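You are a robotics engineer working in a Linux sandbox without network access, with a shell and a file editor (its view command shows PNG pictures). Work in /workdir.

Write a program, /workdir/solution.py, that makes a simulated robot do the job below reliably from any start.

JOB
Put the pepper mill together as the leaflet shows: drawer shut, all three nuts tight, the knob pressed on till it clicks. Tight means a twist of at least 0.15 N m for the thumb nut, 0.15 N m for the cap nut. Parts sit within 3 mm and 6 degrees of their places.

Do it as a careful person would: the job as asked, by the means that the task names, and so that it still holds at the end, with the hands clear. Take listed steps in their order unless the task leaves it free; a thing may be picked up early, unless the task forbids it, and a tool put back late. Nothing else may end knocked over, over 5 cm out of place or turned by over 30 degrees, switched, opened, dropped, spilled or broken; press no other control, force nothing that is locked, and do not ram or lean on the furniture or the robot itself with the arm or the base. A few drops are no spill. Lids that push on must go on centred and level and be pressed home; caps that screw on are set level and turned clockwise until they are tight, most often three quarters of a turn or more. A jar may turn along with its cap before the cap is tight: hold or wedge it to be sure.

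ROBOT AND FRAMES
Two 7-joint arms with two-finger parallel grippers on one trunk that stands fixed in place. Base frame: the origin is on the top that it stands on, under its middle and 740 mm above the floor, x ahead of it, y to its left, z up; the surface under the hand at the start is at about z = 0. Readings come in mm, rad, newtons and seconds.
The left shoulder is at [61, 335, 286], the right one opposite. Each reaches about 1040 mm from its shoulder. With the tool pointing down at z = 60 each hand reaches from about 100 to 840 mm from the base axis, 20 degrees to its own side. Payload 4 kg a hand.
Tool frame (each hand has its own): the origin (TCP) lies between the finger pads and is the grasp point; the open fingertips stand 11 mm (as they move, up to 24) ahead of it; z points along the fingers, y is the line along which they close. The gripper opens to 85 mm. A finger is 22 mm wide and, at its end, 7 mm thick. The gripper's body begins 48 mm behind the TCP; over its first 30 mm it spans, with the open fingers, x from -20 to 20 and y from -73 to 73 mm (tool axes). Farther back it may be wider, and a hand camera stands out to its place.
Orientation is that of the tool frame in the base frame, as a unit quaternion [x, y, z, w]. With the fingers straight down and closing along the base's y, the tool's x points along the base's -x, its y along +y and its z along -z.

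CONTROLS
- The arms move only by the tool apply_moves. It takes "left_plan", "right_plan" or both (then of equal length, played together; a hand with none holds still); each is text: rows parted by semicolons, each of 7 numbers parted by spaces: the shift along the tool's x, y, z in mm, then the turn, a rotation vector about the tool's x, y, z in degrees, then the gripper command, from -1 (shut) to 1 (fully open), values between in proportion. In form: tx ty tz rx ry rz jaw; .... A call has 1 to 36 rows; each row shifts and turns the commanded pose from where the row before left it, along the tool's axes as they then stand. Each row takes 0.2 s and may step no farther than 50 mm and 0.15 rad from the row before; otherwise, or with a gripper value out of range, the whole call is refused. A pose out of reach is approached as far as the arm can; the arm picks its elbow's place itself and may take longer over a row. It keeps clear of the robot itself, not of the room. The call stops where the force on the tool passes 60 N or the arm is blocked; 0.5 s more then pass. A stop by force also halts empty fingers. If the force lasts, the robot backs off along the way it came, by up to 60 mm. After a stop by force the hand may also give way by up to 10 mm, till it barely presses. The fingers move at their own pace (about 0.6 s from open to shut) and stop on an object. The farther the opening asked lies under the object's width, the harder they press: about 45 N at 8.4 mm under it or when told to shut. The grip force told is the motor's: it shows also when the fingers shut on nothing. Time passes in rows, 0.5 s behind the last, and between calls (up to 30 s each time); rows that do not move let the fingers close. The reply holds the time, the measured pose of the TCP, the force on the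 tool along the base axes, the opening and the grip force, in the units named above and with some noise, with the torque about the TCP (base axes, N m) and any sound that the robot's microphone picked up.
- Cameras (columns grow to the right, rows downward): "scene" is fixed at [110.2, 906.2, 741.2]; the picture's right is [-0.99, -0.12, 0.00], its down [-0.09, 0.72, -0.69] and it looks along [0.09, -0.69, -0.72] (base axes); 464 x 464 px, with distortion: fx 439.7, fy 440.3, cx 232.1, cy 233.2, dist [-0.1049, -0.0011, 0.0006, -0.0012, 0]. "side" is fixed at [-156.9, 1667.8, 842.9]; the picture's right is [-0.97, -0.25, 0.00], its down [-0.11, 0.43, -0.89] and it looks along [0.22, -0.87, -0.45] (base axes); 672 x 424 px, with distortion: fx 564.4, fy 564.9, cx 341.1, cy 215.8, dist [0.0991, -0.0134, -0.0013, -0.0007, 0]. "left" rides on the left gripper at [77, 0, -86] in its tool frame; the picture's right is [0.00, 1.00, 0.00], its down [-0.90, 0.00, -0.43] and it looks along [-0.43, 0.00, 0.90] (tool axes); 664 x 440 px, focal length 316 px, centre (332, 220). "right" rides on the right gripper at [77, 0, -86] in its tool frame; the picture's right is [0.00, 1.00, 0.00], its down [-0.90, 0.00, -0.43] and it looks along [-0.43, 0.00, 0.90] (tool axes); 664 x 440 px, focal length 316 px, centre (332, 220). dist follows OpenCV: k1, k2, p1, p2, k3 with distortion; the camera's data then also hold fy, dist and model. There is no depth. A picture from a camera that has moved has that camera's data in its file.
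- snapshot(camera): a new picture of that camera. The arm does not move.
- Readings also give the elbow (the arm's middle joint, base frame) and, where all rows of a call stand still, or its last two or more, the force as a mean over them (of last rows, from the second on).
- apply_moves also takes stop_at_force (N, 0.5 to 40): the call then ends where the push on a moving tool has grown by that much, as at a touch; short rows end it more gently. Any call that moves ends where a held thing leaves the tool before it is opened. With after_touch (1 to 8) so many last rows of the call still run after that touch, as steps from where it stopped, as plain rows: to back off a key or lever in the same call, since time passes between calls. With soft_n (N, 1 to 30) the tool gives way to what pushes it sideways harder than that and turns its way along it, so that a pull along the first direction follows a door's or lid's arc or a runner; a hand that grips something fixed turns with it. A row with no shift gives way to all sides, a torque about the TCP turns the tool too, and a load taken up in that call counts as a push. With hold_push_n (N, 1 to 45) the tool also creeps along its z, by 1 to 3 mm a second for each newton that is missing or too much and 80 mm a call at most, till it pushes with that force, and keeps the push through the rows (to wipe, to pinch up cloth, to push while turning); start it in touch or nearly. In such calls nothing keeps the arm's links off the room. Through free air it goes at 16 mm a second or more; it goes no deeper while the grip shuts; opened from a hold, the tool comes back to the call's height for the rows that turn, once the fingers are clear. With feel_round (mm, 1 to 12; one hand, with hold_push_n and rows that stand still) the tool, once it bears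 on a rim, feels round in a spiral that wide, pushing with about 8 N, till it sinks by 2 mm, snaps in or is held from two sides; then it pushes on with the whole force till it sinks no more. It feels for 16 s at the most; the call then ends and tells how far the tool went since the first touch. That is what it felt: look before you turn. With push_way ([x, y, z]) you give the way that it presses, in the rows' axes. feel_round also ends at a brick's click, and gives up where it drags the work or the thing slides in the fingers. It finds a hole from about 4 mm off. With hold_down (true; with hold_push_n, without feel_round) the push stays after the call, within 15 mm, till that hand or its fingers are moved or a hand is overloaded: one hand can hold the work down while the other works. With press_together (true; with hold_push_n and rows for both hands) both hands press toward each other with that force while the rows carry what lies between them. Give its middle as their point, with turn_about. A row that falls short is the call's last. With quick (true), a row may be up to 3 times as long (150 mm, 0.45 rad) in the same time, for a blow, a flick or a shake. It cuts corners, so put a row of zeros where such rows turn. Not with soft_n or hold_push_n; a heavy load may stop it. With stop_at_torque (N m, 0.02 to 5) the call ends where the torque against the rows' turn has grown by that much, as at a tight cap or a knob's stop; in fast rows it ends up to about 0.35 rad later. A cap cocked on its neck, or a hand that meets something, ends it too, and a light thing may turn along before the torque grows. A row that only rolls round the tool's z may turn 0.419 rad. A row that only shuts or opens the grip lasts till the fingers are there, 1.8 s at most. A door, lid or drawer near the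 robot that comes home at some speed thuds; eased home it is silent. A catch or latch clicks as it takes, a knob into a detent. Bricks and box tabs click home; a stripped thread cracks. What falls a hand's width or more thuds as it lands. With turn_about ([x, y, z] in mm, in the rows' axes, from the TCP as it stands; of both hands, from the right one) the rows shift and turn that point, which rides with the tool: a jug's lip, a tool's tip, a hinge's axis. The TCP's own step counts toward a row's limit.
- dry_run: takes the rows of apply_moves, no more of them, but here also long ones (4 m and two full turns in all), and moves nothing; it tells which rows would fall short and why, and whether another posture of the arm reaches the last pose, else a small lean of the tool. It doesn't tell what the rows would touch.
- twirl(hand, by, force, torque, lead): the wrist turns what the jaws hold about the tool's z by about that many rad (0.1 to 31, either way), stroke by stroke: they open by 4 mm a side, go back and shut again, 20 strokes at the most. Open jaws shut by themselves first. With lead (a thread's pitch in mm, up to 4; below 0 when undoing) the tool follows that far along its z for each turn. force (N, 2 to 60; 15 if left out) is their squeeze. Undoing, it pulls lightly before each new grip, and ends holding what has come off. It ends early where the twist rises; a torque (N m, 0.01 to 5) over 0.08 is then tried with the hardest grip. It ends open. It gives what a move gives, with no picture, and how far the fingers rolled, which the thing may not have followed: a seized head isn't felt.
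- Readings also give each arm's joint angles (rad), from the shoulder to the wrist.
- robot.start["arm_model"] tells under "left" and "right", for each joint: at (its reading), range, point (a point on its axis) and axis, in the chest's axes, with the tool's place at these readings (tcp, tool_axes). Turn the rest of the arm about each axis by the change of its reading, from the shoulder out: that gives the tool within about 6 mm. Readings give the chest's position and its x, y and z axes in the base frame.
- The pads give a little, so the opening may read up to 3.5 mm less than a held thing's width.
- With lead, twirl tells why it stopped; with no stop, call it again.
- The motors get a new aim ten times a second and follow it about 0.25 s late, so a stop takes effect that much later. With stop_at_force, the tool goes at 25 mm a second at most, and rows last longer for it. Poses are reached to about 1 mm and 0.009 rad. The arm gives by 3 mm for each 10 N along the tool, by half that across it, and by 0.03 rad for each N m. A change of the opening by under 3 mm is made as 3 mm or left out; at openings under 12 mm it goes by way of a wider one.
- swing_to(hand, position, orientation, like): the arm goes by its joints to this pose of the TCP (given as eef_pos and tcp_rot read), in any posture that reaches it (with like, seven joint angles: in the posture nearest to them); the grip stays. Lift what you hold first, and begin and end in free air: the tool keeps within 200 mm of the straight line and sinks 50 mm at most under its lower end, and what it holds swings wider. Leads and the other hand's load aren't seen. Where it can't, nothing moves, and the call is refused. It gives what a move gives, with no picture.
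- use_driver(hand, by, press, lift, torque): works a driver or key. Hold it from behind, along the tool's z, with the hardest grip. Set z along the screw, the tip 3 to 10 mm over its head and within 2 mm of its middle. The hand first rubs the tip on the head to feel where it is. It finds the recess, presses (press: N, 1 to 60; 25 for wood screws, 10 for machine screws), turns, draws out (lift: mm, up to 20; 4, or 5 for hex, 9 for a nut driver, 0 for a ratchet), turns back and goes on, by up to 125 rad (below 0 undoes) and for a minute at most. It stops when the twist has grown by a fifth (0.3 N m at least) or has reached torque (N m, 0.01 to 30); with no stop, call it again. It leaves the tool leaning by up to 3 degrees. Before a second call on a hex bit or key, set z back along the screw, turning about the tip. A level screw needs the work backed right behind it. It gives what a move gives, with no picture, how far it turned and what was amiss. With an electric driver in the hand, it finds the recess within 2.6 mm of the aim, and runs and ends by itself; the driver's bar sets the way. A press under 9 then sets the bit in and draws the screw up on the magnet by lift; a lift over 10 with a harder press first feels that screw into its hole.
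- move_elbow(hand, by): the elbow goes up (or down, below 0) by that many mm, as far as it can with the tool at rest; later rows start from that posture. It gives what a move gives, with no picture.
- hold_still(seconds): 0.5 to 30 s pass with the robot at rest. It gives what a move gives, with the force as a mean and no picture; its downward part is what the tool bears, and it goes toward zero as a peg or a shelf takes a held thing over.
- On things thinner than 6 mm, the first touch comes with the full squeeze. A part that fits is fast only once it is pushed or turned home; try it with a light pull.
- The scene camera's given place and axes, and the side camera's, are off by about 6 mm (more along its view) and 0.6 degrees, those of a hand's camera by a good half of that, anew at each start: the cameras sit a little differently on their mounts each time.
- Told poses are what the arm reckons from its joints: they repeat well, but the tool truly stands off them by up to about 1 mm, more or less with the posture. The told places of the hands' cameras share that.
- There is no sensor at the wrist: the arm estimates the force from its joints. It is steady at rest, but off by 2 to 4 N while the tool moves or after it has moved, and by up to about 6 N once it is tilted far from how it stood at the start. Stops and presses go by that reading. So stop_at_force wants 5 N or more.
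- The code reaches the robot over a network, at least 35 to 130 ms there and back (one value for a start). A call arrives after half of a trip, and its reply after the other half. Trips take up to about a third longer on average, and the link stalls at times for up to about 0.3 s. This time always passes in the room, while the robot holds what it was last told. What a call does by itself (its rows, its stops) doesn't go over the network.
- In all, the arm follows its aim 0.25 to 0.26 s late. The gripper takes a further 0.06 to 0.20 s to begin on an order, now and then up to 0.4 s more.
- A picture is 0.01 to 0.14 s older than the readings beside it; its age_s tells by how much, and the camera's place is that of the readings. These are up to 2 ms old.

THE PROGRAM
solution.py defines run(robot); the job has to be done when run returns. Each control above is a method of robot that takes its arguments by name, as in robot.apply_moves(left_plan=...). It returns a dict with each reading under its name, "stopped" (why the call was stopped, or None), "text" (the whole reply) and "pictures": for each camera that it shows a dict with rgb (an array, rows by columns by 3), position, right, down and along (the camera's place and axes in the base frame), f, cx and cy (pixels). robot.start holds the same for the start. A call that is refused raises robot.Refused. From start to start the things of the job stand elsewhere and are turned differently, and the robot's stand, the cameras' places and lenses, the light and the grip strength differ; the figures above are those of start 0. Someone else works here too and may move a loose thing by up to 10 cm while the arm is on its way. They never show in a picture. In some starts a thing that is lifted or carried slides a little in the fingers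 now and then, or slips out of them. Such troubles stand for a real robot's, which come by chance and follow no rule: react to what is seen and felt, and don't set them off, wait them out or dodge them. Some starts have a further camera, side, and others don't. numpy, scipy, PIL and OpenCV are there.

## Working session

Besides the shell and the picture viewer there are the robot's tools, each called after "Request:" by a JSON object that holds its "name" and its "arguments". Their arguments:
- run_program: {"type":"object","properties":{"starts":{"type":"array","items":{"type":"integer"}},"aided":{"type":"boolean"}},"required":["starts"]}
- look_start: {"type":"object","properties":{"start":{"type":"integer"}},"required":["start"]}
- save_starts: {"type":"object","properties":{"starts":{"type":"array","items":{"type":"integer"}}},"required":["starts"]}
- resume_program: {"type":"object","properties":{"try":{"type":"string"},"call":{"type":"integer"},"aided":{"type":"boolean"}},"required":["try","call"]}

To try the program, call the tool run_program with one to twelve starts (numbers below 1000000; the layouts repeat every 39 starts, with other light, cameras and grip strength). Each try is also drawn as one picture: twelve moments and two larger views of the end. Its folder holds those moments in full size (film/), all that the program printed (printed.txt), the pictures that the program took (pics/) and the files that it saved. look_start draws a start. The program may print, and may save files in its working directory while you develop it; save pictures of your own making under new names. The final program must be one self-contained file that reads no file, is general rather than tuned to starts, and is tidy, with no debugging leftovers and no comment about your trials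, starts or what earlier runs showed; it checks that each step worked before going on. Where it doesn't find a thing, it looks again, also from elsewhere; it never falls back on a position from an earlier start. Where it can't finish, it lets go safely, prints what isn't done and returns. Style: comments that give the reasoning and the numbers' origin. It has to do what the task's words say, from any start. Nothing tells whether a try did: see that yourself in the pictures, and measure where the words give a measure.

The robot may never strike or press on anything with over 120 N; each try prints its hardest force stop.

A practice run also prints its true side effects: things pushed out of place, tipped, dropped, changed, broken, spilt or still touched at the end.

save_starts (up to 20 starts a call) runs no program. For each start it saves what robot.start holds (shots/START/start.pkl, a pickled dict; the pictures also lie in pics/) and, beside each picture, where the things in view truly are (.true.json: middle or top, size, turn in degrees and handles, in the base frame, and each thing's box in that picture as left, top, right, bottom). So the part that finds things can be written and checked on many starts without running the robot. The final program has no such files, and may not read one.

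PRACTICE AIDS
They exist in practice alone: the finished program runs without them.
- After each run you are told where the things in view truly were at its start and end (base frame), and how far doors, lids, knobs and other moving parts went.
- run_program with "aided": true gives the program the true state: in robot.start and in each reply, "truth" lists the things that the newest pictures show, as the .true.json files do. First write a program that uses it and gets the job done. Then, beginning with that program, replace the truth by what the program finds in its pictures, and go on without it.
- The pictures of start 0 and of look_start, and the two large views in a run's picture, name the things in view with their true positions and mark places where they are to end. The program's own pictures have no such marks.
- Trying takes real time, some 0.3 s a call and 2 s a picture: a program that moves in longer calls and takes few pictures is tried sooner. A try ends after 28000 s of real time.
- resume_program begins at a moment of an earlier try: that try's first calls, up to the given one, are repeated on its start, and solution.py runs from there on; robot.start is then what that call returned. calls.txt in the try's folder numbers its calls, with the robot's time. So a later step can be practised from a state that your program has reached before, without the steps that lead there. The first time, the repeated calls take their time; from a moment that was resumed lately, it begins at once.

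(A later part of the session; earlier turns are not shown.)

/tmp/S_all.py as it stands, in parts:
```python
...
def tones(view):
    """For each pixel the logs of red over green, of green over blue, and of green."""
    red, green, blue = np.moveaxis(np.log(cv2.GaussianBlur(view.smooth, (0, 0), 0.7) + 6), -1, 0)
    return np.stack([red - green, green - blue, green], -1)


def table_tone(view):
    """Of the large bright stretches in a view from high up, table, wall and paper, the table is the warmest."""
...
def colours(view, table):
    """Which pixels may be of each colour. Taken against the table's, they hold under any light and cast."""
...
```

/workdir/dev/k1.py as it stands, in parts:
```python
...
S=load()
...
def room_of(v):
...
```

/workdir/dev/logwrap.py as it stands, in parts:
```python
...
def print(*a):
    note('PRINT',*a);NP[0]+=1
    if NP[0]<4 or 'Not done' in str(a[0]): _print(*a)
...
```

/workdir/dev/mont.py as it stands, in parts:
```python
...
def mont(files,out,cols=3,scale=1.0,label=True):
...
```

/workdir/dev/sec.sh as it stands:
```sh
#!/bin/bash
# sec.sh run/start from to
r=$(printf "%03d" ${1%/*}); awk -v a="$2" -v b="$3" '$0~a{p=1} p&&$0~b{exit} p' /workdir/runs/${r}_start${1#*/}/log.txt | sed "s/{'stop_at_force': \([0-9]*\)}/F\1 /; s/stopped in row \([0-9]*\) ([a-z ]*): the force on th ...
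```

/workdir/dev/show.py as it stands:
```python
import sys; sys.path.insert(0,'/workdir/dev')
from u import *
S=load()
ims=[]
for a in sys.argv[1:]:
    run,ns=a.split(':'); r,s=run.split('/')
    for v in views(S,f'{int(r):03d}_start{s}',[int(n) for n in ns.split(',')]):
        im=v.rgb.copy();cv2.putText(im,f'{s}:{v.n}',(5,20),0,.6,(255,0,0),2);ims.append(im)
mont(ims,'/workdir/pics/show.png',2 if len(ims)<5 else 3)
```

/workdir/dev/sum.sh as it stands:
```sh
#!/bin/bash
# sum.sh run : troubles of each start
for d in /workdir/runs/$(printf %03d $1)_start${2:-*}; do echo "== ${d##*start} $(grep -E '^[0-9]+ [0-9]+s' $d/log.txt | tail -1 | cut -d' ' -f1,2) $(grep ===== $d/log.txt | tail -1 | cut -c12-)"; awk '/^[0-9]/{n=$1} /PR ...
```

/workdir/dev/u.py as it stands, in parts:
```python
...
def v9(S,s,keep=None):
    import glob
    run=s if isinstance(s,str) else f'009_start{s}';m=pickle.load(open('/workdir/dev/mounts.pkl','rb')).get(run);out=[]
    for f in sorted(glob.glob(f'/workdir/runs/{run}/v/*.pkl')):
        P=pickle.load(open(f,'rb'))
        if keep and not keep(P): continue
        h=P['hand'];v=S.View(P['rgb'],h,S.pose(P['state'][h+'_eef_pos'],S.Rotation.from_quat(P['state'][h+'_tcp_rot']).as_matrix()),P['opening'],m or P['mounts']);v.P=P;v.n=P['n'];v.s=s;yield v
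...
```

Request:
{"name": "run_program", "arguments": {"starts": [51,53,57,58,62,64,41,42,44,46,48,49], "aided": true}}

```text
start 51: the program ran to its end; ended at 1676 s after 675 calls; force stops 0; side effects: none; picture: runs/014_start51/film.png
truly, at the start (base frame, mm): mill case middle [311.0, -145.0, 61.0], turned -41.0 degrees; mill drawer middle [158.0, -60.0, 20.0], turned -163.0 degrees; ring burr middle [379.0, -388.0, 11.0], turned -173.0 degrees; burr shaft middle [505.0, -270.0, 46.0], turned -117.0 degrees; hopper middle [491.0, -392.0, 15.0], turned 139.0 degrees; bridge bar middle [230.0, 58.0, 5.0], turned -61.0 degrees; spacer sleeve middle [130.0, 213.0, 9.0], turned 52.0 degrees; crank middle [649.0, -243.0, 12.0], turned -112.0 degrees; thumb nut middle [4.0, -151.0, 7.0], turned 179.0 degrees; thumb nut middle [175.0, -200.0, 7.0], turned -116.0 degrees; cap nut middle [478.0, -176.0, 10.0], turned 5.0 degrees; wooden knob middle [133.0, -256.0, 15.0], turned -128.0 degrees; leaflet middle [482.0, 19.0, 133.0], turned -45.0 degrees
truly, at the end (base frame, mm): mill case middle [349.0, -173.0, 61.0], turned -42.0 degrees; mill drawer middle [334.0, -189.0, 30.0], turned -43.0 degrees; ring burr middle [349.0, -173.0, 70.0], turned 175.0 degrees; burr shaft middle [350.0, -173.0, 102.0], turned -142.0 degrees; hopper middle [350.0, -173.0, 85.0], turned 141.0 degrees; bridge bar middle [349.0, -173.0, 105.0], turned -42.0 degrees; spacer sleeve middle [350.0, -174.0, 119.0], turned -56.0 degrees; crank middle [376.0, -197.0, 139.0], turned -42.0 degrees; thumb nut middle [315.0, -142.0, 117.0], turned 140.0 degrees; thumb nut middle [383.0, -204.0, 117.0], turned -73.0 degrees; cap nut middle [351.0, -174.0, 148.0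], turned -88.0 degrees; wooden knob middle [401.0, -220.0, 151.0], turned -154.0 degrees; leaflet middle [482.0, 19.0, 133.0], turned -45.0 degrees
stack: the ring burr has slipped out of the right hand
stack: the shaft has slipped out of the right hand
fit_crank: the crank or a neighbour of it has been moved

start 53: the program ran to its end; ended at 1714 s after 718 calls; force stops 0; side effects: none; picture: runs/014_start53/film.png
truly, at the start (base frame, mm): mill case middle [225.0, -91.0, 61.0], turned 82.0 degrees; mill drawer middle [202.0, 112.0, 20.0], turned -129.0 degrees; ring burr middle [493.0, -403.0, 11.0], turned 66.0 degrees; burr shaft middle [342.0, -389.0, 46.0], turned -156.0 degrees; hopper middle [195.0, -229.0, 15.0], turned -82.0 degrees; bridge bar middle [493.0, 202.0, 5.0], turned 36.0 degrees; spacer sleeve middle [344.0, 71.0, 9.0], turned 26.0 degrees; crank middle [319.0, -306.0, 12.0], turned 94.0 degrees; thumb nut middle [226.0, 328.0, 7.0], turned -149.0 degrees; thumb nut middle [344.0, 128.0, 7.0], turned -137.0 degrees; cap nut middle [374.0, -102.0, 10.0], turned -104.0 degrees; wooden knob middle [331.0, -38.0, 15.0], turned 128.0 degrees; leaflet middle [560.0, -99.0, 133.0], turned -91.0 degrees
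truly, at the end (base frame, mm): mill case middle [225.0, -92.0, 61.0], turned 86.0 degrees; mill drawer middle [246.0, -94.0, 30.0], turned 86.0 degrees; ring burr middle [225.0, -93.0, 69.0], turned -177.0 degrees; burr shaft middle [224.0, -93.0, 102.0], turned 22.0 degrees; hopper middle [225.0, -93.0, 85.0], turned -101.0 degrees; bridge bar middle [225.0, -93.0, 105.0], turned -94.0 degrees; spacer sleeve middle [224.0, -93.0, 119.0], turned -100.0 degrees; crank middle [195.0, -111.0, 140.0], turned -148.0 degrees; thumb nut middle [228.0, -47.0, 117.0], turned -115.0 degrees; thumb nut middle [221.0, -138.0, 117.0], turned 36.0 degrees; cap nut middle [224.0, -93.0, 148.0], turned -149.0 degrees; wooden knob middle [375.0, -1.0, 15.0], turned 161.0 degrees
fit_cap: the crank does not turn
fit_cap: the crank does not turn
fit_cap: the crank does not turn
Stopping, as 10 tries at fit_knob have failed. Not done: knob

start 57: the program ran to its end; ended at 1624 s after 626 calls; force stops 0; side effects: none; picture: runs/014_start57/film.png
truly, at the start (base frame, mm): mill case middle [332.0, 197.0, 61.0], turned -94.0 degrees; mill drawer middle [304.0, 486.0, 20.0], turned -61.0 degrees; ring burr middle [137.0, 143.0, 11.0], turned 48.0 degrees; burr shaft middle [411.0, -20.0, 46.0], turned -106.0 degrees; hopper middle [307.0, -46.0, 15.0], turned 142.0 degrees; bridge bar middle [543.0, 378.0, 5.0], turned -91.0 degrees; spacer sleeve middle [389.0, 307.0, 9.0], turned -106.0 degrees; crank middle [305.0, -232.0, 12.0], turned 161.0 degrees; thumb nut middle [189.0, 331.0, 7.0], turned 130.0 degrees; thumb nut middle [462.0, 40.0, 7.0], turned -43.0 degrees; cap nut middle [118.0, 84.0, 10.0], turned -169.0 degrees; wooden knob middle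 [223.0, 144.0, 15.0], turned -4.0 degrees; leaflet middle [601.0, 93.0, 133.0], turned -88.0 degrees
truly, at the end (base frame, mm): mill case middle [357.0, 212.0, 61.0], turned -98.0 degrees; mill drawer middle [336.0, 215.0, 30.0], turned -97.0 degrees; ring burr middle [357.0, 213.0, 69.0], turned -62.0 degrees; burr shaft middle [356.0, 211.0, 102.0], turned -18.0 degrees; hopper middle [357.0, 212.0, 85.0], turned 180.0 degrees; bridge bar middle [357.0, 212.0, 105.0], turned -98.0 degrees; spacer sleeve middle [356.0, 211.0, 119.0], turned -114.0 degrees; crank middle [351.0, 176.0, 139.0], turned -98.0 degrees; thumb nut middle [363.0, 258.0, 117.0], turned 84.0 degrees; thumb nut middle [351.0, 167.0, 117.0], turned 6.0 degrees; cap nut middle [356.0, 209.0, 148.0], turned 122.0 degrees; wooden knob middle [346.0, 142.0, 150.0], turned 34.0 degrees
slide_drawer: the drawer or a neighbour of it has been moved
stack: the fingers met something on their way to the spacer
stack: the fingers met something on their way to the spacer

start 58: the program ran to its end; ended at 1909 s after 638 calls; force stops 0; side effects: none; picture: runs/014_start58/film.png
truly, at the start (base frame, mm): mill case middle [267.0, 134.0, 61.0], turned 38.0 degrees; mill drawer middle [463.0, 348.0, 20.0], turned 39.0 degrees; ring burr middle [300.0, 328.0, 11.0], turned -52.0 degrees; burr shaft middle [111.0, 174.0, 46.0], turned -77.0 degrees; hopper middle [158.0, 4.0, 15.0], turned 28.0 degrees; bridge bar middle [556.0, 450.0, 5.0], turned 86.0 degrees; spacer sleeve middle [391.0, 507.0, 9.0], turned 166.0 degrees; crank middle [-61.0, 157.0, 12.0], turned -151.0 degrees; thumb nut middle [340.0, 400.0, 7.0], turned 156.0 degrees; thumb nut middle [319.0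, 623.0, 7.0], turned -143.0 degrees; cap nut middle [200.0, 249.0, 10.0], turned 14.0 degrees; wooden knob middle [13.0, 110.0, 15.0], turned 135.0 degrees; leaflet middle [471.0, 36.0, 133.0], turned -136.0 degrees
truly, at the end (base frame, mm): mill case middle [388.0, 211.0, 61.0], turned -57.0 degrees; mill drawer middle [370.0, 199.0, 30.0], turned -57.0 degrees; ring burr middle [389.0, 210.0, 70.0], turned -5.0 degrees; burr shaft middle [389.0, 210.0, 102.0], turned 24.0 degrees; hopper middle [389.0, 210.0, 85.0], turned 1.0 degrees; bridge bar middle [389.0, 211.0, 105.0], turned 123.0 degrees; spacer sleeve middle [389.0, 209.0, 119.0], turned 61.0 degrees; crank middle [408.0, 181.0, 139.0], turned -56.0 degrees; thumb nut middle [414.0, 172.0, 117.0], turned 145.0 degrees; thumb nut middle [363.0, 249.0, 117.0], turned -10.0 degrees; cap nut middle [389.0, 209.0, 148.0], turned 78.0 degrees; wooden knob middle [427.0, 152.0, 151.0], turned 18.0 degrees

start 62: the program ran to its end; ended at 1704 s after 634 calls; force stops 0; side effects: none; picture: runs/014_start62/film.png
truly, at the start (base frame, mm): mill case middle [294.0, -57.0, 61.0], turned -112.0 degrees; mill drawer middle [114.0, 169.0, 20.0], turned 120.0 degrees; ring burr middle [239.0, -459.0, 11.0], turned -156.0 degrees; burr shaft middle [420.0, 39.0, 46.0], turned 82.0 degrees; hopper middle [324.0, -243.0, 15.0], turned -137.0 degrees; bridge bar middle [332.0, 205.0, 5.0], turned -7.0 degrees; spacer sleeve middle [435.0, 191.0, 9.0], turned -31.0 degrees; crank middle [517.0, -332.0, 12.0], turned 24.0 degrees; thumb nut middle [172.0, -33.0, 7.0], turned -72.0 degrees; thumb nut middle [241.0, 189.0, 7.0], turned -131.0 degrees; cap nut middle [370.0, -483.0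, 10.0], turned 23.0 degrees; wooden knob middle [312.0, -344.0, 15.0], turned -142.0 degrees; leaflet middle [625.0, -59.0, 133.0], turned -92.0 degrees
truly, at the end (base frame, mm): mill case middle [293.0, -56.0, 61.0], turned -146.0 degrees; mill drawer middle [281.0, -38.0, 30.0], turned -146.0 degrees; ring burr middle [293.0, -56.0, 69.0], turned -123.0 degrees; burr shaft middle [293.0, -56.0, 102.0], turned 25.0 degrees; hopper middle [293.0, -55.0, 85.0], turned -118.0 degrees; bridge bar middle [293.0, -56.0, 105.0], turned 34.0 degrees; spacer sleeve middle [292.0, -57.0, 119.0], turned -7.0 degrees; crank middle [264.0, -76.0, 139.0], turned -146.0 degrees; thumb nut middle [255.0, -82.0, 117.0], turned -26.0 degrees; thumb nut middle [331.0, -30.0, 117.0], turned 95.0 degrees; cap nut middle [291.0, -57.0, 148.0], turned -81.0 degrees; wooden knob middle [235.0, -96.0, 151.0], turned -123.0 degrees

start 64: the program ran to its end; ended at 1954 s after 742 calls; force stops 0; side effects: none; picture: runs/014_start64/film.png
truly, at the start (base frame, mm): mill case middle [222.0, -45.0, 61.0], turned -92.0 degrees; mill drawer middle [500.0, 175.0, 20.0], turned -98.0 degrees; ring burr middle [453.0, -404.0, 11.0], turned -49.0 degrees; burr shaft middle [339.0, -117.0, 46.0], turned -179.0 degrees; hopper middle [326.0, -320.0, 15.0], turned 165.0 degrees; bridge bar middle [315.0, 269.0, 5.0], turned -37.0 degrees; spacer sleeve middle [208.0, 107.0, 9.0], turned 34.0 degrees; crank middle [438.0, -260.0, 12.0], turned -17.0 degrees; thumb nut middle [465.0, -118.0, 7.0], turned -144.0 degrees; thumb nut middle [367.0, -8.0, 7.0], turned -170.0 degrees; cap nut middle [202.0, -178.0, 10.0], turned -101.0 degrees; wooden knob middle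 [298.0, -482.0, 15.0], turned 123.0 degrees; leaflet middle [622.0, -186.0, 133.0], turned -87.0 degrees
truly, at the end (base frame, mm): mill case middle [226.0, -43.0, 61.0], turned -65.0 degrees; mill drawer middle [206.0, -52.0, 30.0], turned -65.0 degrees; ring burr middle [226.0, -43.0, 69.0], turned 48.0 degrees; burr shaft middle [226.0, -44.0, 102.0], turned -165.0 degrees; hopper middle [226.0, -43.0, 85.0], turned -50.0 degrees; bridge bar middle [226.0, -44.0, 105.0], turned -66.0 degrees; spacer sleeve middle [227.0, -45.0, 119.0], turned -17.0 degrees; crank middle [241.0, -76.0, 139.0], turned -66.0 degrees; thumb nut middle [245.0, -85.0, 117.0], turned -49.0 degrees; thumb nut middle [206.0, -2.0, 117.0], turned 18.0 degrees; wooden knob middle [255.0, -108.0, 151.0], turned -153.0 degrees
stack: the hopper has slipped out of the right hand
fit_knob: the knob has slid in the fingers
fit_knob: the knob has slid in the fingers

start 41: the program ran to its end; ended at 883 s after 438 calls; force stops 0; side effects: none; picture: runs/014_start41/film.png
truly, at the start (base frame, mm): mill case middle [235.0, -81.0, 61.0], turned 28.0 degrees; mill drawer middle [174.0, 106.0, 20.0], turned 10.0 degrees; ring burr middle [399.0, -295.0, 11.0], turned 142.0 degrees; burr shaft middle [351.0, -207.0, 46.0], turned 18.0 degrees; hopper middle [86.0, -129.0, 15.0], turned -80.0 degrees; bridge bar middle [391.0, 158.0, 5.0], turned 124.0 degrees; spacer sleeve middle [270.0, 200.0, 9.0], turned -94.0 degrees; crank middle [286.0, -416.0, 12.0], turned 106.0 degrees; thumb nut middle [84.0, 227.0, 7.0], turned -27.0 degrees; thumb nut middle [301.0, 96.0, 7.0], turned 8.0 degrees; cap nut middle [176.0, -447.0, 10.0], turned -153.0 degrees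; wooden knob middle [31.0, -229.0, 15.0], turned -82.0 degrees; leaflet middle [566.0, -127.0, 133.0], turned -92.0 degrees
truly, at the end (base frame, mm): mill case middle [235.0, -81.0, 61.0], turned 28.0 degrees; mill drawer middle [174.0, 106.0, 20.0], turned 10.0 degrees; ring burr middle [375.0, -376.0, 11.0], turned -111.0 degrees; burr shaft middle [375.0, -249.0, 46.0], turned -17.0 degrees; hopper middle [325.0, 74.0, 15.0], turned -113.0 degrees; bridge bar middle [391.0, 158.0, 5.0], turned 124.0 degrees; spacer sleeve middle [270.0, 200.0, 9.0], turned -94.0 degrees; crank middle [217.0, -344.0, 12.0], turned 69.0 degrees; thumb nut middle [84.0, 227.0, 7.0], turned -27.0 degrees; thumb nut middle [400.0, -25.0, 7.0], turned 19.0 degrees; cap nut middle [173.0, -205.0, 10.0], turned -160.0 degrees; wooden knob middle [31.0, -229.0, 15.0], turned -82.0 degrees
topple: the ring burr has slipped out of the right hand
topple: the cap nut has slipped out of the left hand
topple: the shaft has slipped out of the left hand

start 42: the program ran to its end; ended at 55 s after 30 calls; force stops 0; side effects: none; picture: runs/014_start42/film.png
truly, at the start (base frame, mm): mill case middle [295.0, -141.0, 61.0], turned 74.0 degrees; mill drawer middle [185.0, 103.0, 20.0], turned -162.0 degrees; ring burr middle [177.0, -99.0, 11.0], turned 25.0 degrees; burr shaft middle [257.0, -289.0, 46.0], turned -1.0 degrees; hopper middle [269.0, -406.0, 15.0], turned 72.0 degrees; bridge bar middle [469.0, 160.0, 5.0], turned -8.0 degrees; spacer sleeve middle [187.0, -158.0, 9.0], turned -35.0 degrees; crank middle [159.0, -483.0, 12.0], turned -43.0 degrees; thumb nut middle [474.0, 81.0, 7.0], turned -144.0 degrees; thumb nut middle [79.0, 101.0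, 7.0], turned 110.0 degrees; cap nut middle [131.0, -198.0, 10.0], turned -104.0 degrees; wooden knob middle [280.0, -534.0, 15.0], turned 149.0 degrees; leaflet middle [516.0, -212.0, 133.0], turned -88.0 degrees
truly, at the end (base frame, mm): mill case middle [295.0, -141.0, 61.0], turned 74.0 degrees; mill drawer middle [185.0, 103.0, 20.0], turned -162.0 degrees; ring burr middle [177.0, -99.0, 11.0], turned 25.0 degrees; burr shaft middle [257.0, -289.0, 46.0], turned -1.0 degrees; hopper middle [269.0, -406.0, 15.0], turned 72.0 degrees; bridge bar middle [469.0, 160.0, 5.0], turned -8.0 degrees; spacer sleeve middle [187.0, -158.0, 9.0], turned -35.0 degrees; crank middle [159.0, -483.0, 12.0], turned -43.0 degrees; thumb nut middle [474.0, 81.0, 7.0], turned -144.0 degrees; thumb nut middle [79.0, 101.0, 7.0], turned 110.0 degrees; cap nut middle [131.0, -198.0, 10.0], turned -104.0 degrees; wooden knob middle [280.0, -534.0, 15.0], turned 149.0 degrees; leaflet middle [516.0, -212.0, 133.0], turned -88.0 degrees
first_look: the leaflet is not to be seen
first_look: the leaflet is not to be seen
Stopping, as 2 tries at first_look have failed. Not done: drawer, ring burr, shaft, hopper, bridge, thumb nut 1, thumb nut 2, spacer, crank, cap nut, knob

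start 44: the program ran to its end; ended at 719 s after 348 calls; force stops 0; side effects: none; picture: runs/014_start44/film.png
truly, at the start (base frame, mm): mill case middle [373.0, -164.0, 61.0], turned -83.0 degrees; mill drawer middle [218.0, 227.0, 20.0], turned -8.0 degrees; ring burr middle [512.0, -437.0, 11.0], turned -135.0 degrees; burr shaft middle [197.0, -77.0, 46.0], turned -53.0 degrees; hopper middle [202.0, -257.0, 15.0], turned 49.0 degrees; bridge bar middle [480.0, -162.0, 5.0], turned -92.0 degrees; spacer sleeve middle [376.0, -64.0, 9.0], turned 25.0 degrees; crank middle [303.0, -473.0, 12.0], turned 59.0 degrees; thumb nut middle [461.0, 164.0, 7.0], turned -162.0 degrees; thumb nut middle [303.0, 207.0, 7.0], turned 179.0 degrees; cap nut middle [323.0, -270.0, 10.0], turned 138.0 degrees; wooden knob middle [146.0, -455.0, 15.0], turned -124.0 degrees; leaflet middle [621.0, -78.0, 133.0], turned -93.0 degrees
truly, at the end (base frame, mm): mill case middle [373.0, -164.0, 61.0], turned -83.0 degrees; mill drawer middle [218.0, 227.0, 20.0], turned -8.0 degrees; ring burr middle [448.0, -361.0, 11.0], turned -68.0 degrees; burr shaft middle [175.0, -25.0, 46.0], turned 140.0 degrees; hopper middle [199.0, -260.0, 15.0], turned 48.0 degrees; bridge bar middle [480.0, -162.0, 5.0], turned -92.0 degrees; spacer sleeve middle [325.0, -1.0, 9.0], turned -154.0 degrees; crank middle [304.0, -562.0, 8.0], turned 10.0 degrees; thumb nut middle [461.0, 164.0, 7.0], turned -162.0 degrees; thumb nut middle [369.0, 162.0, 7.0], turned -61.0 degrees; cap nut middle [323.0, -270.0, 10.0], turned 138.0 degrees; wooden knob middle [79.0, -458.0, 13.0], turned 143.0 degrees
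topple: the thumb nut 2 has slipped out of the left hand
topple: the crank has slipped out of the right hand
topple: the fingers did not close on the crank as they should

start 46: the program ran to its end; ended at 826 s after 420 calls; force stops 0; side effects: none; picture: runs/014_start46/film.png
truly, at the start (base frame, mm): mill case middle [287.0, -242.0, 61.0], turned 139.0 degrees; mill drawer middle [304.0, -58.0, 20.0], turned -86.0 degrees; ring burr middle [227.0, -391.0, 11.0], turned -105.0 degrees; burr shaft middle [188.0, -554.0, 46.0], turned -32.0 degrees; hopper middle [347.0, -418.0, 15.0], turned 158.0 degrees; bridge bar middle [142.0, 136.0, 5.0], turned 71.0 degrees; spacer sleeve middle [143.0, 44.0, 9.0], turned -101.0 degrees; crank middle [460.0, -524.0, 12.0], turned 4.0 degrees; thumb nut middle [348.0, 40.0, 7.0], turned 125.0 degrees; thumb nut middle [190.0, -128.0, 7.0], turned 92.0 degrees; cap nut middle [102.0, -452.0, 10.0], turned 105.0 degrees; wooden knob middle [367.0, -534.0, 15.0], turned 76.0 degrees; leaflet middle [563.0, -197.0, 133.0], turned -91.0 degrees
truly, at the end (base frame, mm): mill case middle [287.0, -242.0, 61.0], turned 139.0 degrees; mill drawer middle [304.0, -58.0, 20.0], turned -86.0 degrees; ring burr middle [227.0, -391.0, 11.0], turned -105.0 degrees; burr shaft middle [400.0, -449.0, 46.0], turned -159.0 degrees; hopper middle [350.0, -362.0, 15.0], turned -113.0 degrees; bridge bar middle [128.0, 193.0, 5.0], turned 153.0 degrees; spacer sleeve middle [143.0, 44.0, 9.0], turned -101.0 degrees; crank middle [460.0, -524.0, 12.0], turned 4.0 degrees; thumb nut middle [348.0, 40.0, 7.0], turned 125.0 degrees; thumb nut middle [249.0, 49.0, 7.0], turned -87.0 degrees; cap nut middle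 [75.0, -200.0, 10.0], turned -72.0 degrees; wooden knob middle [325.0, -525.0, 15.0], turned -12.0 degrees
topple: the hopper has slipped out of the right hand
topple: the shaft has slipped out of the right hand
topple: the cap nut has slipped out of the left hand

start 48: the program ran to its end; ended at 902 s after 441 calls; force stops 0; side effects: none; picture: runs/014_start48/film.png
truly, at the start (base frame, mm): mill case middle [394.0, -150.0, 61.0], turned -179.0 degrees; mill drawer middle [289.0, 255.0, 20.0], turned -12.0 degrees; ring burr middle [447.0, -407.0, 11.0], turned 69.0 degrees; burr shaft middle [247.0, -73.0, 46.0], turned 64.0 degrees; hopper middle [378.0, -292.0, 15.0], turned -45.0 degrees; bridge bar middle [301.0, -9.0, 5.0], turned 2.0 degrees; spacer sleeve middle [258.0, 43.0, 9.0], turned -96.0 degrees; crank middle [199.0, -251.0, 12.0], turned -12.0 degrees; thumb nut middle [405.0, 117.0, 7.0], turned -24.0 degrees; thumb nut middle [435.0, 204.0, 7.0], turned -2.0 degrees; cap nut middle [206.0, -492.0, 10.0], turned 159.0 degrees; wooden knob middle [348.0, -398.0, 15.0], turned 8.0 degrees; leaflet middle [601.0, -236.0, 133.0], turned -93.0 degrees
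truly, at the end (base frame, mm): mill case middle [394.0, -150.0, 61.0], turned -179.0 degrees; mill drawer middle [382.0, 142.0, 20.0], turned -133.0 degrees; ring burr middle [207.0, -375.0, 11.0], turned -173.0 degrees; burr shaft middle [247.0, -73.0, 46.0], turned 64.0 degrees; hopper middle [378.0, -292.0, 15.0], turned -45.0 degrees; bridge bar middle [301.0, -9.0, 5.0], turned 2.0 degrees; spacer sleeve middle [98.0, 125.0, 9.0], turned 22.0 degrees; crank middle [164.0, -298.0, 12.0], turned 47.0 degrees; thumb nut middle [449.0, 25.0, 7.0], turned 67.0 degrees; thumb nut middle [475.0, 194.0, 7.0], turned 155.0 degrees; cap nut middle [206.0, -492.0, 10.0], turned 159.0 degrees; wooden knob middle [401.0, -425.0, 15.0], turned 52.0 degrees
topple: the crank or a neighbour of it has been moved
topple: the crank has slipped out of the left hand
topple: the thumb nut 1 has slipped out of the right hand

start 49: the program ran to its end; ended at 530 s after 251 calls; force stops 0; side effects: none; picture: runs/014_start49/film.png
truly, at the start (base frame, mm): mill case middle [302.0, -60.0, 61.0], turned 72.0 degrees; mill drawer middle [235.0, 128.0, 20.0], turned 160.0 degrees; ring burr middle [103.0, -51.0, 11.0], turned -4.0 degrees; burr shaft middle [51.0, -223.0, 46.0], turned -164.0 degrees; hopper middle [195.0, -304.0, 15.0], turned -1.0 degrees; bridge bar middle [170.0, 283.0, 5.0], turned 98.0 degrees; spacer sleeve middle [103.0, 196.0, 9.0], turned 178.0 degrees; crank middle [332.0, -210.0, 12.0], turned 167.0 degrees; thumb nut middle [354.0, 117.0, 7.0], turned 122.0 degrees; thumb nut middle [351.0, 259.0, 7.0], turned 76.0 degrees; cap nut middle [161.0, -25.0, 10.0], turned -96.0 degrees; wooden knob middle [333.0, -318.0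, 15.0], turned 180.0 degrees; leaflet middle [525.0, -31.0, 133.0], turned -91.0 degrees
truly, at the end (base frame, mm): mill case middle [302.0, -60.0, 61.0], turned 72.0 degrees; mill drawer middle [235.0, 128.0, 20.0], turned 160.0 degrees; ring burr middle [60.0, -149.0, 11.0], turned 67.0 degrees; burr shaft middle [51.0, -223.0, 46.0], turned -164.0 degrees; hopper middle [134.0, -251.0, 15.0], turned -142.0 degrees; bridge bar middle [170.0, 283.0, 5.0], turned 98.0 degrees; spacer sleeve middle [103.0, 196.0, 9.0], turned 178.0 degrees; crank middle [295.0, -163.0, 12.0], turned 133.0 degrees; thumb nut middle [354.0, 117.0, 7.0], turned 122.0 degrees; thumb nut middle [323.0, 239.0, 10.0], turned 169.0 degrees; cap nut middle [90.0, -175.0, 10.0], turned 112.0 degrees; wooden knob middle [307.0, -141.0, 13.0], turned -112.0 degrees
topple: the cap nut has slipped out of the left hand
topple: the cap nut or a neighbour of it has been moved
topple: the cap nut or a neighbour of it has been moved
```

```bash
cd /workdir; N=26 W=120 dev/sum.sh 14 '4[12468]' | grep -v "heard\|slipped out"; N=40 W=120 dev/sum.sh 14 49 | grep -v "heard\|slipped out"
```

```text
== 41 438 883s topple crank []
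  9 BAD spot cap nut [91.7, 648.0, -0.5] 0 0
  63 DROP ring burr
  76 SETTLE ring burr 0.84 lean 180 [0.8, -0.1, -0.0] 180
  110 SETTLE ring burr 0.91 lean 90 [0.5, -0.5, -0.2] 90
  140 SETTLE ring burr 0.91 lean 0 [-0.0, -0.2, -0.2] 0
  140 DROP done ring burr [-0.0, -0.2, -0.2] 0
  154 DROP cap nut
  171 SETTLE cap nut 1.0 lean 0 [0.8, -0.6, -0.7] 0
  171 DROP done cap nut [0.8, -0.6, -0.7] 0
  184 DROP shaft
  199 SETTLE shaft 0.75 lean 97 [0.5, 0.1, -0.6] 97
  230 SETTLE shaft 0.87 lean 0 [0.4, -0.7, -0.4] 0
  230 DROP done shaft [0.4, -0.7, -0.4] 0
  244 DROP thumb nut 1
  258 SETTLE thumb nut 1 0.91 lean 180 [0.4, -0.1, -0.2] 180
  287 SETTLE thumb nut 1 0.88 lean 90 [0.2, 0.2, -0.3] 90
  319 SETTLE thumb nut 1 1.0 lean 0 [0.1, 0.0, -0.0] 0
  319 DROP done thumb nut 1 [0.1, 0.0, -0.0] 0
  334 DROP hopper
== 42 30 55s first_look
  14 first_look: the leaflet is not to be seen
  28 first_look: the leaflet is not to be seen
  28 Stopping, as 2 tries at first_look have failed. Not done: drawer, ring burr, shaft, hopper, bridge, thumb nut 1, th
== 44 348 719s topple spacer []
  59 DROP thumb nut 2
  74 SETTLE thumb nut 2 0.98 lean 0 [0.2, -0.5, 0.0] 0
  74 DROP done thumb nut 2 [0.2, -0.5, 0.0] 0
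  89 DROP crank
  101 SETTLE crank 0.51 lean 90 [1.0, -4.0, 3.0] 117
  112 topple: the fingers did not close on the crank as they should
  132 SETTLE crank 0.51 lean 0 [-1.2, 6.7, 4.0] 117
  132 DROP done crank [-1.2, 6.7, 4.0] 117
  141 topple: the knob is not where it was
  157 topple: the fingers met something on their way to the knob
  169 topple: the fingers did not close on the knob as they should
  182 topple: the fingers did not close on the knob as they should
  200 5 tries at topple have failed
  216 DROP ring burr
  229 SETTLE ring burr 0.9 lean 0 [-0.6, -0.1, 0.0] 0
  229 DROP done ring burr [-0.6, -0.1, 0.0] 0
  243 DROP shaft
  256 SETTLE shaft 0.85 lean 97 [-0.1, -0.4, -0.5] 97
  290 SETTLE shaft 0.88 lean 0 [0.1, 0.2, -0.4] 0
  290 DROP done shaft [0.1, 0.2, -0.4] 0
== 46 418 826s topple thumb nut 1 []
  16 BAD spot drawer [16.4, 1.0, -0.2] 0 -179
  55 REFUSED swing_to it found no way there; nothing moved
  57 DROP hopper
  70 SETTLE hopper 0.83 lean 0 [1.6, -0.5, -0.0] 0
  70 DROP done hopper [1.6, -0.5, -0.0] 0
  83 DROP shaft
  96 SETTLE shaft 0.59 lean 97 [0.7, -2.1, -0.4] 97
  107 REFUSED swing_to it found no way there; nothing moved
  124 SETTLE shaft 0.76 lean 0 [1.1, -1.0, -0.4] 0
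  124 DROP done shaft [1.1, -1.0, -0.4] 0
  140 DROP cap nut
  160 SETTLE cap nut 0.65 lean 90 [0.1, -0.6, -0.2] 90
  192 SETTLE cap nut 0.53 lean 46 [-0.9, 5.1, 2.4] 0
  202 topple: the cap nut or a neighbour of it has been moved
  202 DROP done cap nut [-0.4, -0.2, -0.5] 0
  219 DROP bridge
  234 SETTLE bridge 0.96 lean 0 [-0.0, 0.0, -0.3] 0
  234 DROP done bridge [-0.0, 0.0, -0.3] 0
  248 DROP knob
  261 SETTLE knob 0.73 lean 180 [0.3, -0.8, -0.1] 180
== 48 441 902s topple knob []
  58 topple: the crank or a neighbour of it has been moved
  72 DROP crank
  85 SETTLE crank 0.94 lean 0 [0.2, -0.2, 0.4] 0
  85 DROP done crank [0.2, -0.2, 0.4] 0
  110 SETTLE thumb nut 1 0.86 lean 180 [-0.2, -0.0, -0.1] 180
  124 DROP thumb nut 1
  138 SETTLE thumb nut 1 0.88 lean 180 [0.6, -0.3, 0.0] 180
  164 SETTLE thumb nut 1 0.91 lean 90 [-0.5, 0.3, -0.1] 90
  198 SETTLE thumb nut 1 0.98 lean 0 [0.6, -0.4, -0.2] 0
  198 DROP done thumb nut 1 [0.6, -0.4, -0.2] 0
  226 SETTLE ring burr 0.85 lean 0 [-0.1, 0.3, 0.0] 0
  241 DROP ring burr
  254 SETTLE ring burr 0.84 lean 0 [0.5, 0.0, 0.1] 0
  254 DROP done ring burr [0.5, 0.0, 0.1] 0
  267 DROP spacer
  281 SETTLE spacer 0.83 lean 90 [-0.0, 0.0, -0.1] 90
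  318 SETTLE spacer 0.98 lean 0 [0.4, -0.2, -0.6] 0
  318 DROP done spacer [0.4, -0.2, -0.6] 0
  333 DROP drawer
== 49 251 530s topple ring burr []
  60 DROP cap nut
  72 SETTLE cap nut 0.85 lean 180 [-0.7, 0.3, -0.4] 180
  76 topple: the cap nut or a neighbour of it has been moved
  79 topple: the cap nut or a neighbour of it has been moved
  82 topple: the cap nut or a neighbour of it has been moved
  85 topple: the cap nut or a neighbour of it has been moved
  85 5 tries at topple have failed
  99 DROP knob
  113 SETTLE knob 0.77 lean 90 [0.9, 0.8, -0.2] 90
  125 topple: the fingers did not close on the knob as they should
  130 DROP done knob [-2.7, 1.7, 2.0] 90
  142 DROP hopper
  156 SETTLE hopper 0.72 lean 0 [-1.5, 0.2, 0.1] 0
  156 DROP done hopper [-1.5, 0.2, 0.1] 0
  171 DROP crank
  184 SETTLE crank 0.96 lean 0 [-0.7, 0.4, 0.2] 0
  184 DROP done crank [-0.7, 0.4, 0.2] 0
  199 DROP thumb nut 2
  215 SETTLE thumb nut 2 0.53 lean 90 [2.8, -0.1, 0.8] 53
  219 topple: the thumb nut 2 or a neighbour of it has been moved
  219 DROP done thumb nut 2 [2.5, -0.5, -3.0] 53
  235 DROP ring burr
  250 SETTLE ring burr 0.92 lean 0 [-0.0, 0.2, 0.0] 0
  250 DROP done ring burr [-0.0, 0.2, 0.0] 0
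```

```bash
cd /workdir; N=10 W=120 dev/sum.sh 14 '[56]?'; python3 dev/show.py 14/42:$(ls runs/014_start42/v | head -4 | sed 's/^0*//; s/.pkl//' | paste -sd,)
```

```text
== 51 675 1676s shut_drawer
  139 stack: the ring burr has slipped out of the right hand
  155 SETTLE ring burr 0.88 lean 0 [0.4, 0.0, -0.0] 0
  192 heard: thud | 
  192 stack: the shaft has slipped out of the right hand
  204 SETTLE shaft 0.82 lean 0 [0.2, -0.3, -0.5] 0
  473 fit_crank: the crank or a neighbour of it has been moved
== 53 718 1714s fit_knob
  505 fit_cap: the crank does not turn
  575 fit_cap: the crank does not turn
  645 fit_cap: the crank does not turn
  714 fit_knob: a pose is out of the right hand's reach
  714 fit_knob: a pose is out of the right hand's reach
  714 fit_knob: a pose is out of the right hand's reach
  714 fit_knob: a pose is out of the right hand's reach
  714 fit_knob: a pose is out of the right hand's reach
  714 fit_knob: a pose is out of the right hand's reach
  714 fit_knob: a pose is out of the right hand's reach
== 57 626 1624s shut_drawer
  73 slide_drawer: the drawer or a neighbour of it has been moved
  385 stack: the fingers met something on their way to the spacer
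  394 stack: the fingers met something on their way to the spacer
  403 stack: the fingers met something on their way to the spacer
  412 stack: the fingers met something on their way to the spacer
  421 stack: the fingers met something on their way to the spacer
  430 stack: the fingers met something on their way to the spacer
  439 stack: the fingers met something on their way to the spacer
== 58 638 1909s shut_drawer
  76 SETTLE drawer 0.77 lean 0 [-0.2, 0.0, -0.1] 0
== 62 634 1704s shut_drawer
== 64 742 1954s shut_drawer
  90 SETTLE drawer 0.83 lean 0 [0.3, -0.8, -0.1] 0
  191 stack: the hopper has slipped out of the right hand
  201 SETTLE hopper 0.8 lean 0 [-0.5, 0.3, 0.1] 0
  626 fit_knob: the knob has slid in the fingers
  660 fit_knob: the knob has slid in the fingers
  691 fit_knob: the knob has slid in the fingers
```

View /workdir/pics/show.png

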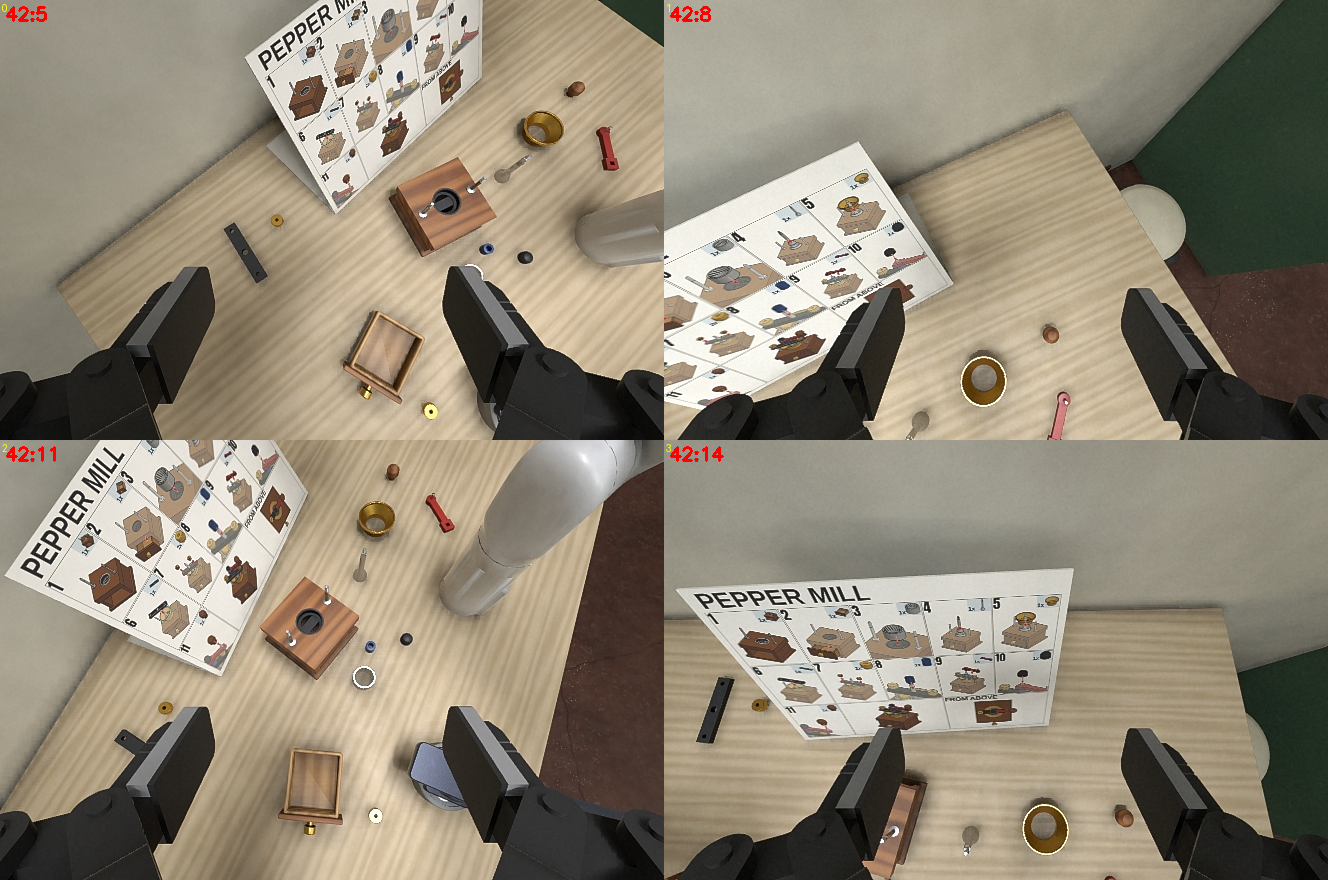

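```bash
cd /workdir/dev; cat > m1.py <<'E'
from k1 import *
vs=list(v9(S,'014_start42'))[:4];room=room_of(vs[0]);print(room.tables,[S.table_tone(v) for v in vs])
ims=[]
for v in vs:
    c=S.colours(v,room.tables[v.hand]);ims.append((np.dstack([c['table'],c['paper'],c['print']])*255).astype(np.uint8)[::2,::2].copy())
mont(ims,'/workdir/pics/k.png',4,label=False)
v=vs[0];seen=S.tones(v)[v.blind==0];seen=seen[seen[:,2]>np.percentile(seen[:,2],85)-.7];print(np.histogram(seen[:,0]+seen[:,1],np.arange(-.1,.9,.04))[0])
E
python3 m1.py; cd ..; dev/sec.sh 14/53 "=== fit_cap" "^480 " | grep -v "swing\|snap" | tail -42 | cut -c1-150; dev/sec.sh 14/57 "=== stack spacer" "^396 " | cut -c1-170
```

```text
{'left': array([0.1 , 0.18, 5.13], dtype=float32), 'right': array([0.02, 0.1 , 5.12], dtype=float32)} [array([0.1 , 0.18, 5.13], dtype=float32), array([0.02, 0.1 , 5.12], dtype=float32), array([0.1 , 0.18, 5.17], dtype=float32), array([0.09, 0.18, 5.07], dtype=float32)]
[   34   331   549 12733  9368 36514 30873  3249 31838 57665 32447  8156  1016   645   730   932  1535  1129   710   414   149    43    29    35]
434 1006s apply l [223.7 -88.3 199.5] yaw-98.9 tilt0.2 F[-1.3 -1.6 -1.1] Tz-0.06 w31.7 
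435 1007s apply l [223.7 -88.2 198.7] yaw-98.9 tilt0.2 F[-1.2 -1.0 -0.2] Tz-0.09 w31.7 
   # case [0.88] moved [0.05 0.01 -0.01] [-0.2 0.7 -0.5] [2.2 1.6]
   # fitted cap nut 0.91 [-0.72 -0.67 -0.11 -0.31 -0.01 -0.0] true off [0.3 -0.9 0.4] 1
438 1011s apply l [180.3 24.9 213.2] yaw-68.8 tilt13.2 F[0.3 -2.3 1.2] Tz-0.05 w60.8 
439 1012s apply l [180.3 24.9 213.2] yaw-68.8 tilt13.2 F[0.2 -2.3 1.3] Tz-0.04 w60.8 
   # case [0.92] moved [-0.45 0.26 -0.02] [-0.5 0.3 -0.5] [2.2 1.6]
   # crank 0.87 25.57 0 11
442 1019s apply l F10 [224.1 -90.0 153.1] yaw-73.6 tilt0.0 F[-0.8 -0.8 1.0] Tz0.19 w60.8 
443 1020s apply l [224.4 -89.8 153.1] yaw-73.5 tilt0.0 F[-0.1 -2.1 2.8] Tz0.11 w22.1 
444 1023s apply l [223.7 -90.3 153.1] yaw-3.6 tilt0.3 F[1.7 -1.9 0.0] Tz-0.04 w22.1 
445 1024s apply l [223.3 -90.5 153.0] yaw-3.6 tilt0.4 F[-0.3 -2.3 -0.3] Tz0.01 w39.5 
446 1025s apply l [225.1 -89.2 203.8] yaw-3.6 tilt0.1 F[-0.9 -1.0 2.2] Tz-0.21 w39.5 
448 1029s apply l [135.0 -35.1 212.8] yaw-68.5 tilt13.1 F[0.4 0.0 1.3] Tz-0.03 w59.5 
449 1030s apply l [135.0 -35.1 212.7] yaw-68.5 tilt13.1 F[0.3 0.0 1.3] Tz-0.03 w59.5 
   # case [0.88] moved [-0.09 -1.06 0.17] [0.5 -0.0 -0.5] [2.2 1.6]
   # crank 0.85 95.16 0 11
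452 1038s apply l F10 [223.9 -91.1 152.8] yaw-3.6 tilt0.1 F[0.3 -1.1 -1.4] Tz0.14 w59.5 
453 1039s apply l [223.9 -90.9 153.1] yaw-3.6 tilt0.1 F[0.1 -1.6 -0.9] Tz0.13 w22.1 
454 1043s apply l [225.0 -90.4 153.0] yaw-73.5 tilt0.3 F[-0.5 1.0 1.7] Tz0.08 w22.1 
455 1044s apply l [225.0 -90.2 153.0] yaw-73.5 tilt0.2 F[-1.9 0.2 0.3] Tz0.06 w39.5 
456 1045s apply l [224.3 -90.9 203.8] yaw-73.5 tilt0.2 F[0.5 -2.0 0.5] Tz-0.12 w39.5 
458 1048s apply l [186.2 27.4 213.4] yaw-68.6 tilt12.9 F[-0.9 -1.8 0.5] Tz0.04 w59.5 
459 1049s apply l [186.2 27.3 213.3] yaw-68.6 tilt12.9 F[-0.8 -1.8 0.5] Tz0.03 w59.5 
   # case [0.95] moved [0.32 0.98 -0.11] [-0.4 0.5 -0.5] [2.2 1.6]
   # crank 0.88 25.41 -1 11
462 1056s apply l F10 [224.2 -89.1 152.6] yaw-73.5 tilt0.2 F[0.1 -1.1 0.7] Tz0.22 w59.5 
463 1057s apply l [224.3 -89.2 153.4] yaw-73.5 tilt0.4 F[-1.3 -2.2 0.9] Tz0.03 w22.1 
464 1060s apply l [223.8 -90.5 153.5] yaw-3.6 tilt0.2 F[0.8 -1.3 1.5] Tz-0.02 w22.1 
465 1061s apply l [223.4 -90.5 153.4] yaw-3.6 tilt0.2 F[0.1 0.3 1.8] Tz-0.03 w39.5 
466 1062s apply l [225.0 -89.1 204.4] yaw-3.6 tilt0.3 F[-1.2 -1.1 0.3] Tz-0.21 w39.5 
468 1066s apply l [135.4 -34.6 213.2] yaw-68.5 tilt12.8 F[-0.5 -0.5 0.1] Tz-0.06 w59.5 
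469 1067s apply l [135.4 -34.6 213.2] yaw-68.5 tilt12.8 F[-0.5 -0.4 0.1] Tz-0.06 w59.5 
   # case [0.89] moved [-0.02 -0.53 0.08] [0.1 0.4 -0.5] [2.2 1.6]
   # crank 0.83 95.48 0 11
472 1075s apply l F10 [223.8 -90.8 153.0] yaw-3.4 tilt0.0 F[1.4 -1.1 3.1] Tz0.11 w59.5 
473 1076s apply l [223.8 -90.8 153.2] yaw-3.4 tilt0.1 F[1.4 -1.1 3.2] Tz0.12 w22.1 
474 1080s apply l [224.6 -89.8 153.0] yaw-73.3 tilt0.1 F[-2.1 -0.7 1.8] Tz-0.04 w22.1 
475 1080s apply l [224.7 -89.8 152.9] yaw-73.3 tilt0.1 F[-1.8 -1.0 1.7] Tz-0.04 w39.5 
476 1082s apply l [223.8 -90.4 203.6] yaw-73.3 tilt0.1 F[-0.4 -2.7 -0.6] Tz0.05 w39.5 
478 1085s apply l [185.2 27.5 213.0] yaw-68.6 tilt12.9 F[1.0 -0.4 -0.8] Tz-0.12 w59.5 
479 1086s apply l [185.2 27.5 213.0] yaw-68.6 tilt12.9 F[1.0 -0.4 -0.7] Tz-0.12 w59.5 
   # ===== stack spacer
375 1054s apply l [352.1 165.3 169.0] yaw45.5 tilt0.2 F[2.1 -0.2 1.0] Tz-0.05 w32.8 
376 1056s swing l [352.4 165.7 220.7] yaw45.5 tilt0.4 F[1.1 0.3 0.9] Tz-0.12 w32.8 
377 1058s swing l [389.2 307.4 159.7] yaw59.8 tilt0.2 F[3.1 -0.6 1.1] Tz0.08 w32.8 
378 1059s swing l [389.1 306.8 126.9] yaw59.7 tilt0.1 F[0.5 -1.1 1.2] Tz0.07 w32.8 
379 1060s apply l [389.1 306.6 127.2] yaw59.7 tilt0.2 F[0.7 -1.1 1.5] Tz0.09 w32.8 
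380 snap left
   # loose spacer [0.93] [0.9 0.1 -0.5] 0
381 1063s apply l [389.4 307.3 67.0] yaw60.3 tilt0.2 F[1.1 0.2 0.6] Tz0.21 w32.8 
382 1064s apply l [389.6 307.3 67.5] yaw60.3 tilt0.2 F[1.3 0.2 0.5] Tz0.22 w32.8 
383 snap left
   # loose spacer [0.92] [1.1 0.3 -0.5] 0
384 1065s apply l [389.9 307.1 62.2] yaw60.3 tilt0.2 F[1.2 -1.5 0.3] Tz0.06 w32.8 
385 1067s apply l F10 [390.4 307.1 40.4] yaw60.2 tilt0.2 F[1.2 -0.5 1.2] Tz-0.08 w32.8 !! STOP 8
   # PRINT stack: the fingers met something on their way to the spacer
386 1068s apply l [390.3 307.4 66.9] yaw60.3 tilt0.2 F[3.0 -1.1 0.7] Tz-0.04 w32.8 
387 1070s swing l [390.3 306.9 127.3] yaw60.3 tilt0.2 F[1.2 1.7 0.8] Tz-0.11 w32.8 
388 1071s apply l [390.3 306.9 126.9] yaw60.3 tilt0.1 F[1.0 1.7 1.0] Tz-0.08 w32.8 
389 snap left
   # loose spacer [0.96] [1.1 -0.2 -0.5] 0
390 1074s apply l [389.3 306.8 67.3] yaw60.3 tilt0.1 F[0.2 -1.0 0.8] Tz0.00 w32.8 
391 1074s apply l [389.5 306.9 67.7] yaw60.3 tilt0.1 F[0.4 -1.0 0.7] Tz-0.01 w32.8 
392 snap left
   # loose spacer [0.94] [1.1 0.1 -0.5] 0
393 1076s apply l [390.0 306.8 62.3] yaw60.3 tilt0.1 F[1.3 -1.0 0.7] Tz-0.07 w32.8 
394 1078s apply l F10 [390.0 306.3 40.6] yaw60.2 tilt0.1 F[0.5 -0.7 2.5] Tz-0.16 w32.8 !! STOP 8
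   # PRINT stack: the fingers met something on their way to the spacer
395 1080s apply l [390.1 306.9 67.2] yaw60.3 tilt0.1 F[-0.5 -0.4 0.5] Tz-0.27 w32.8 
```

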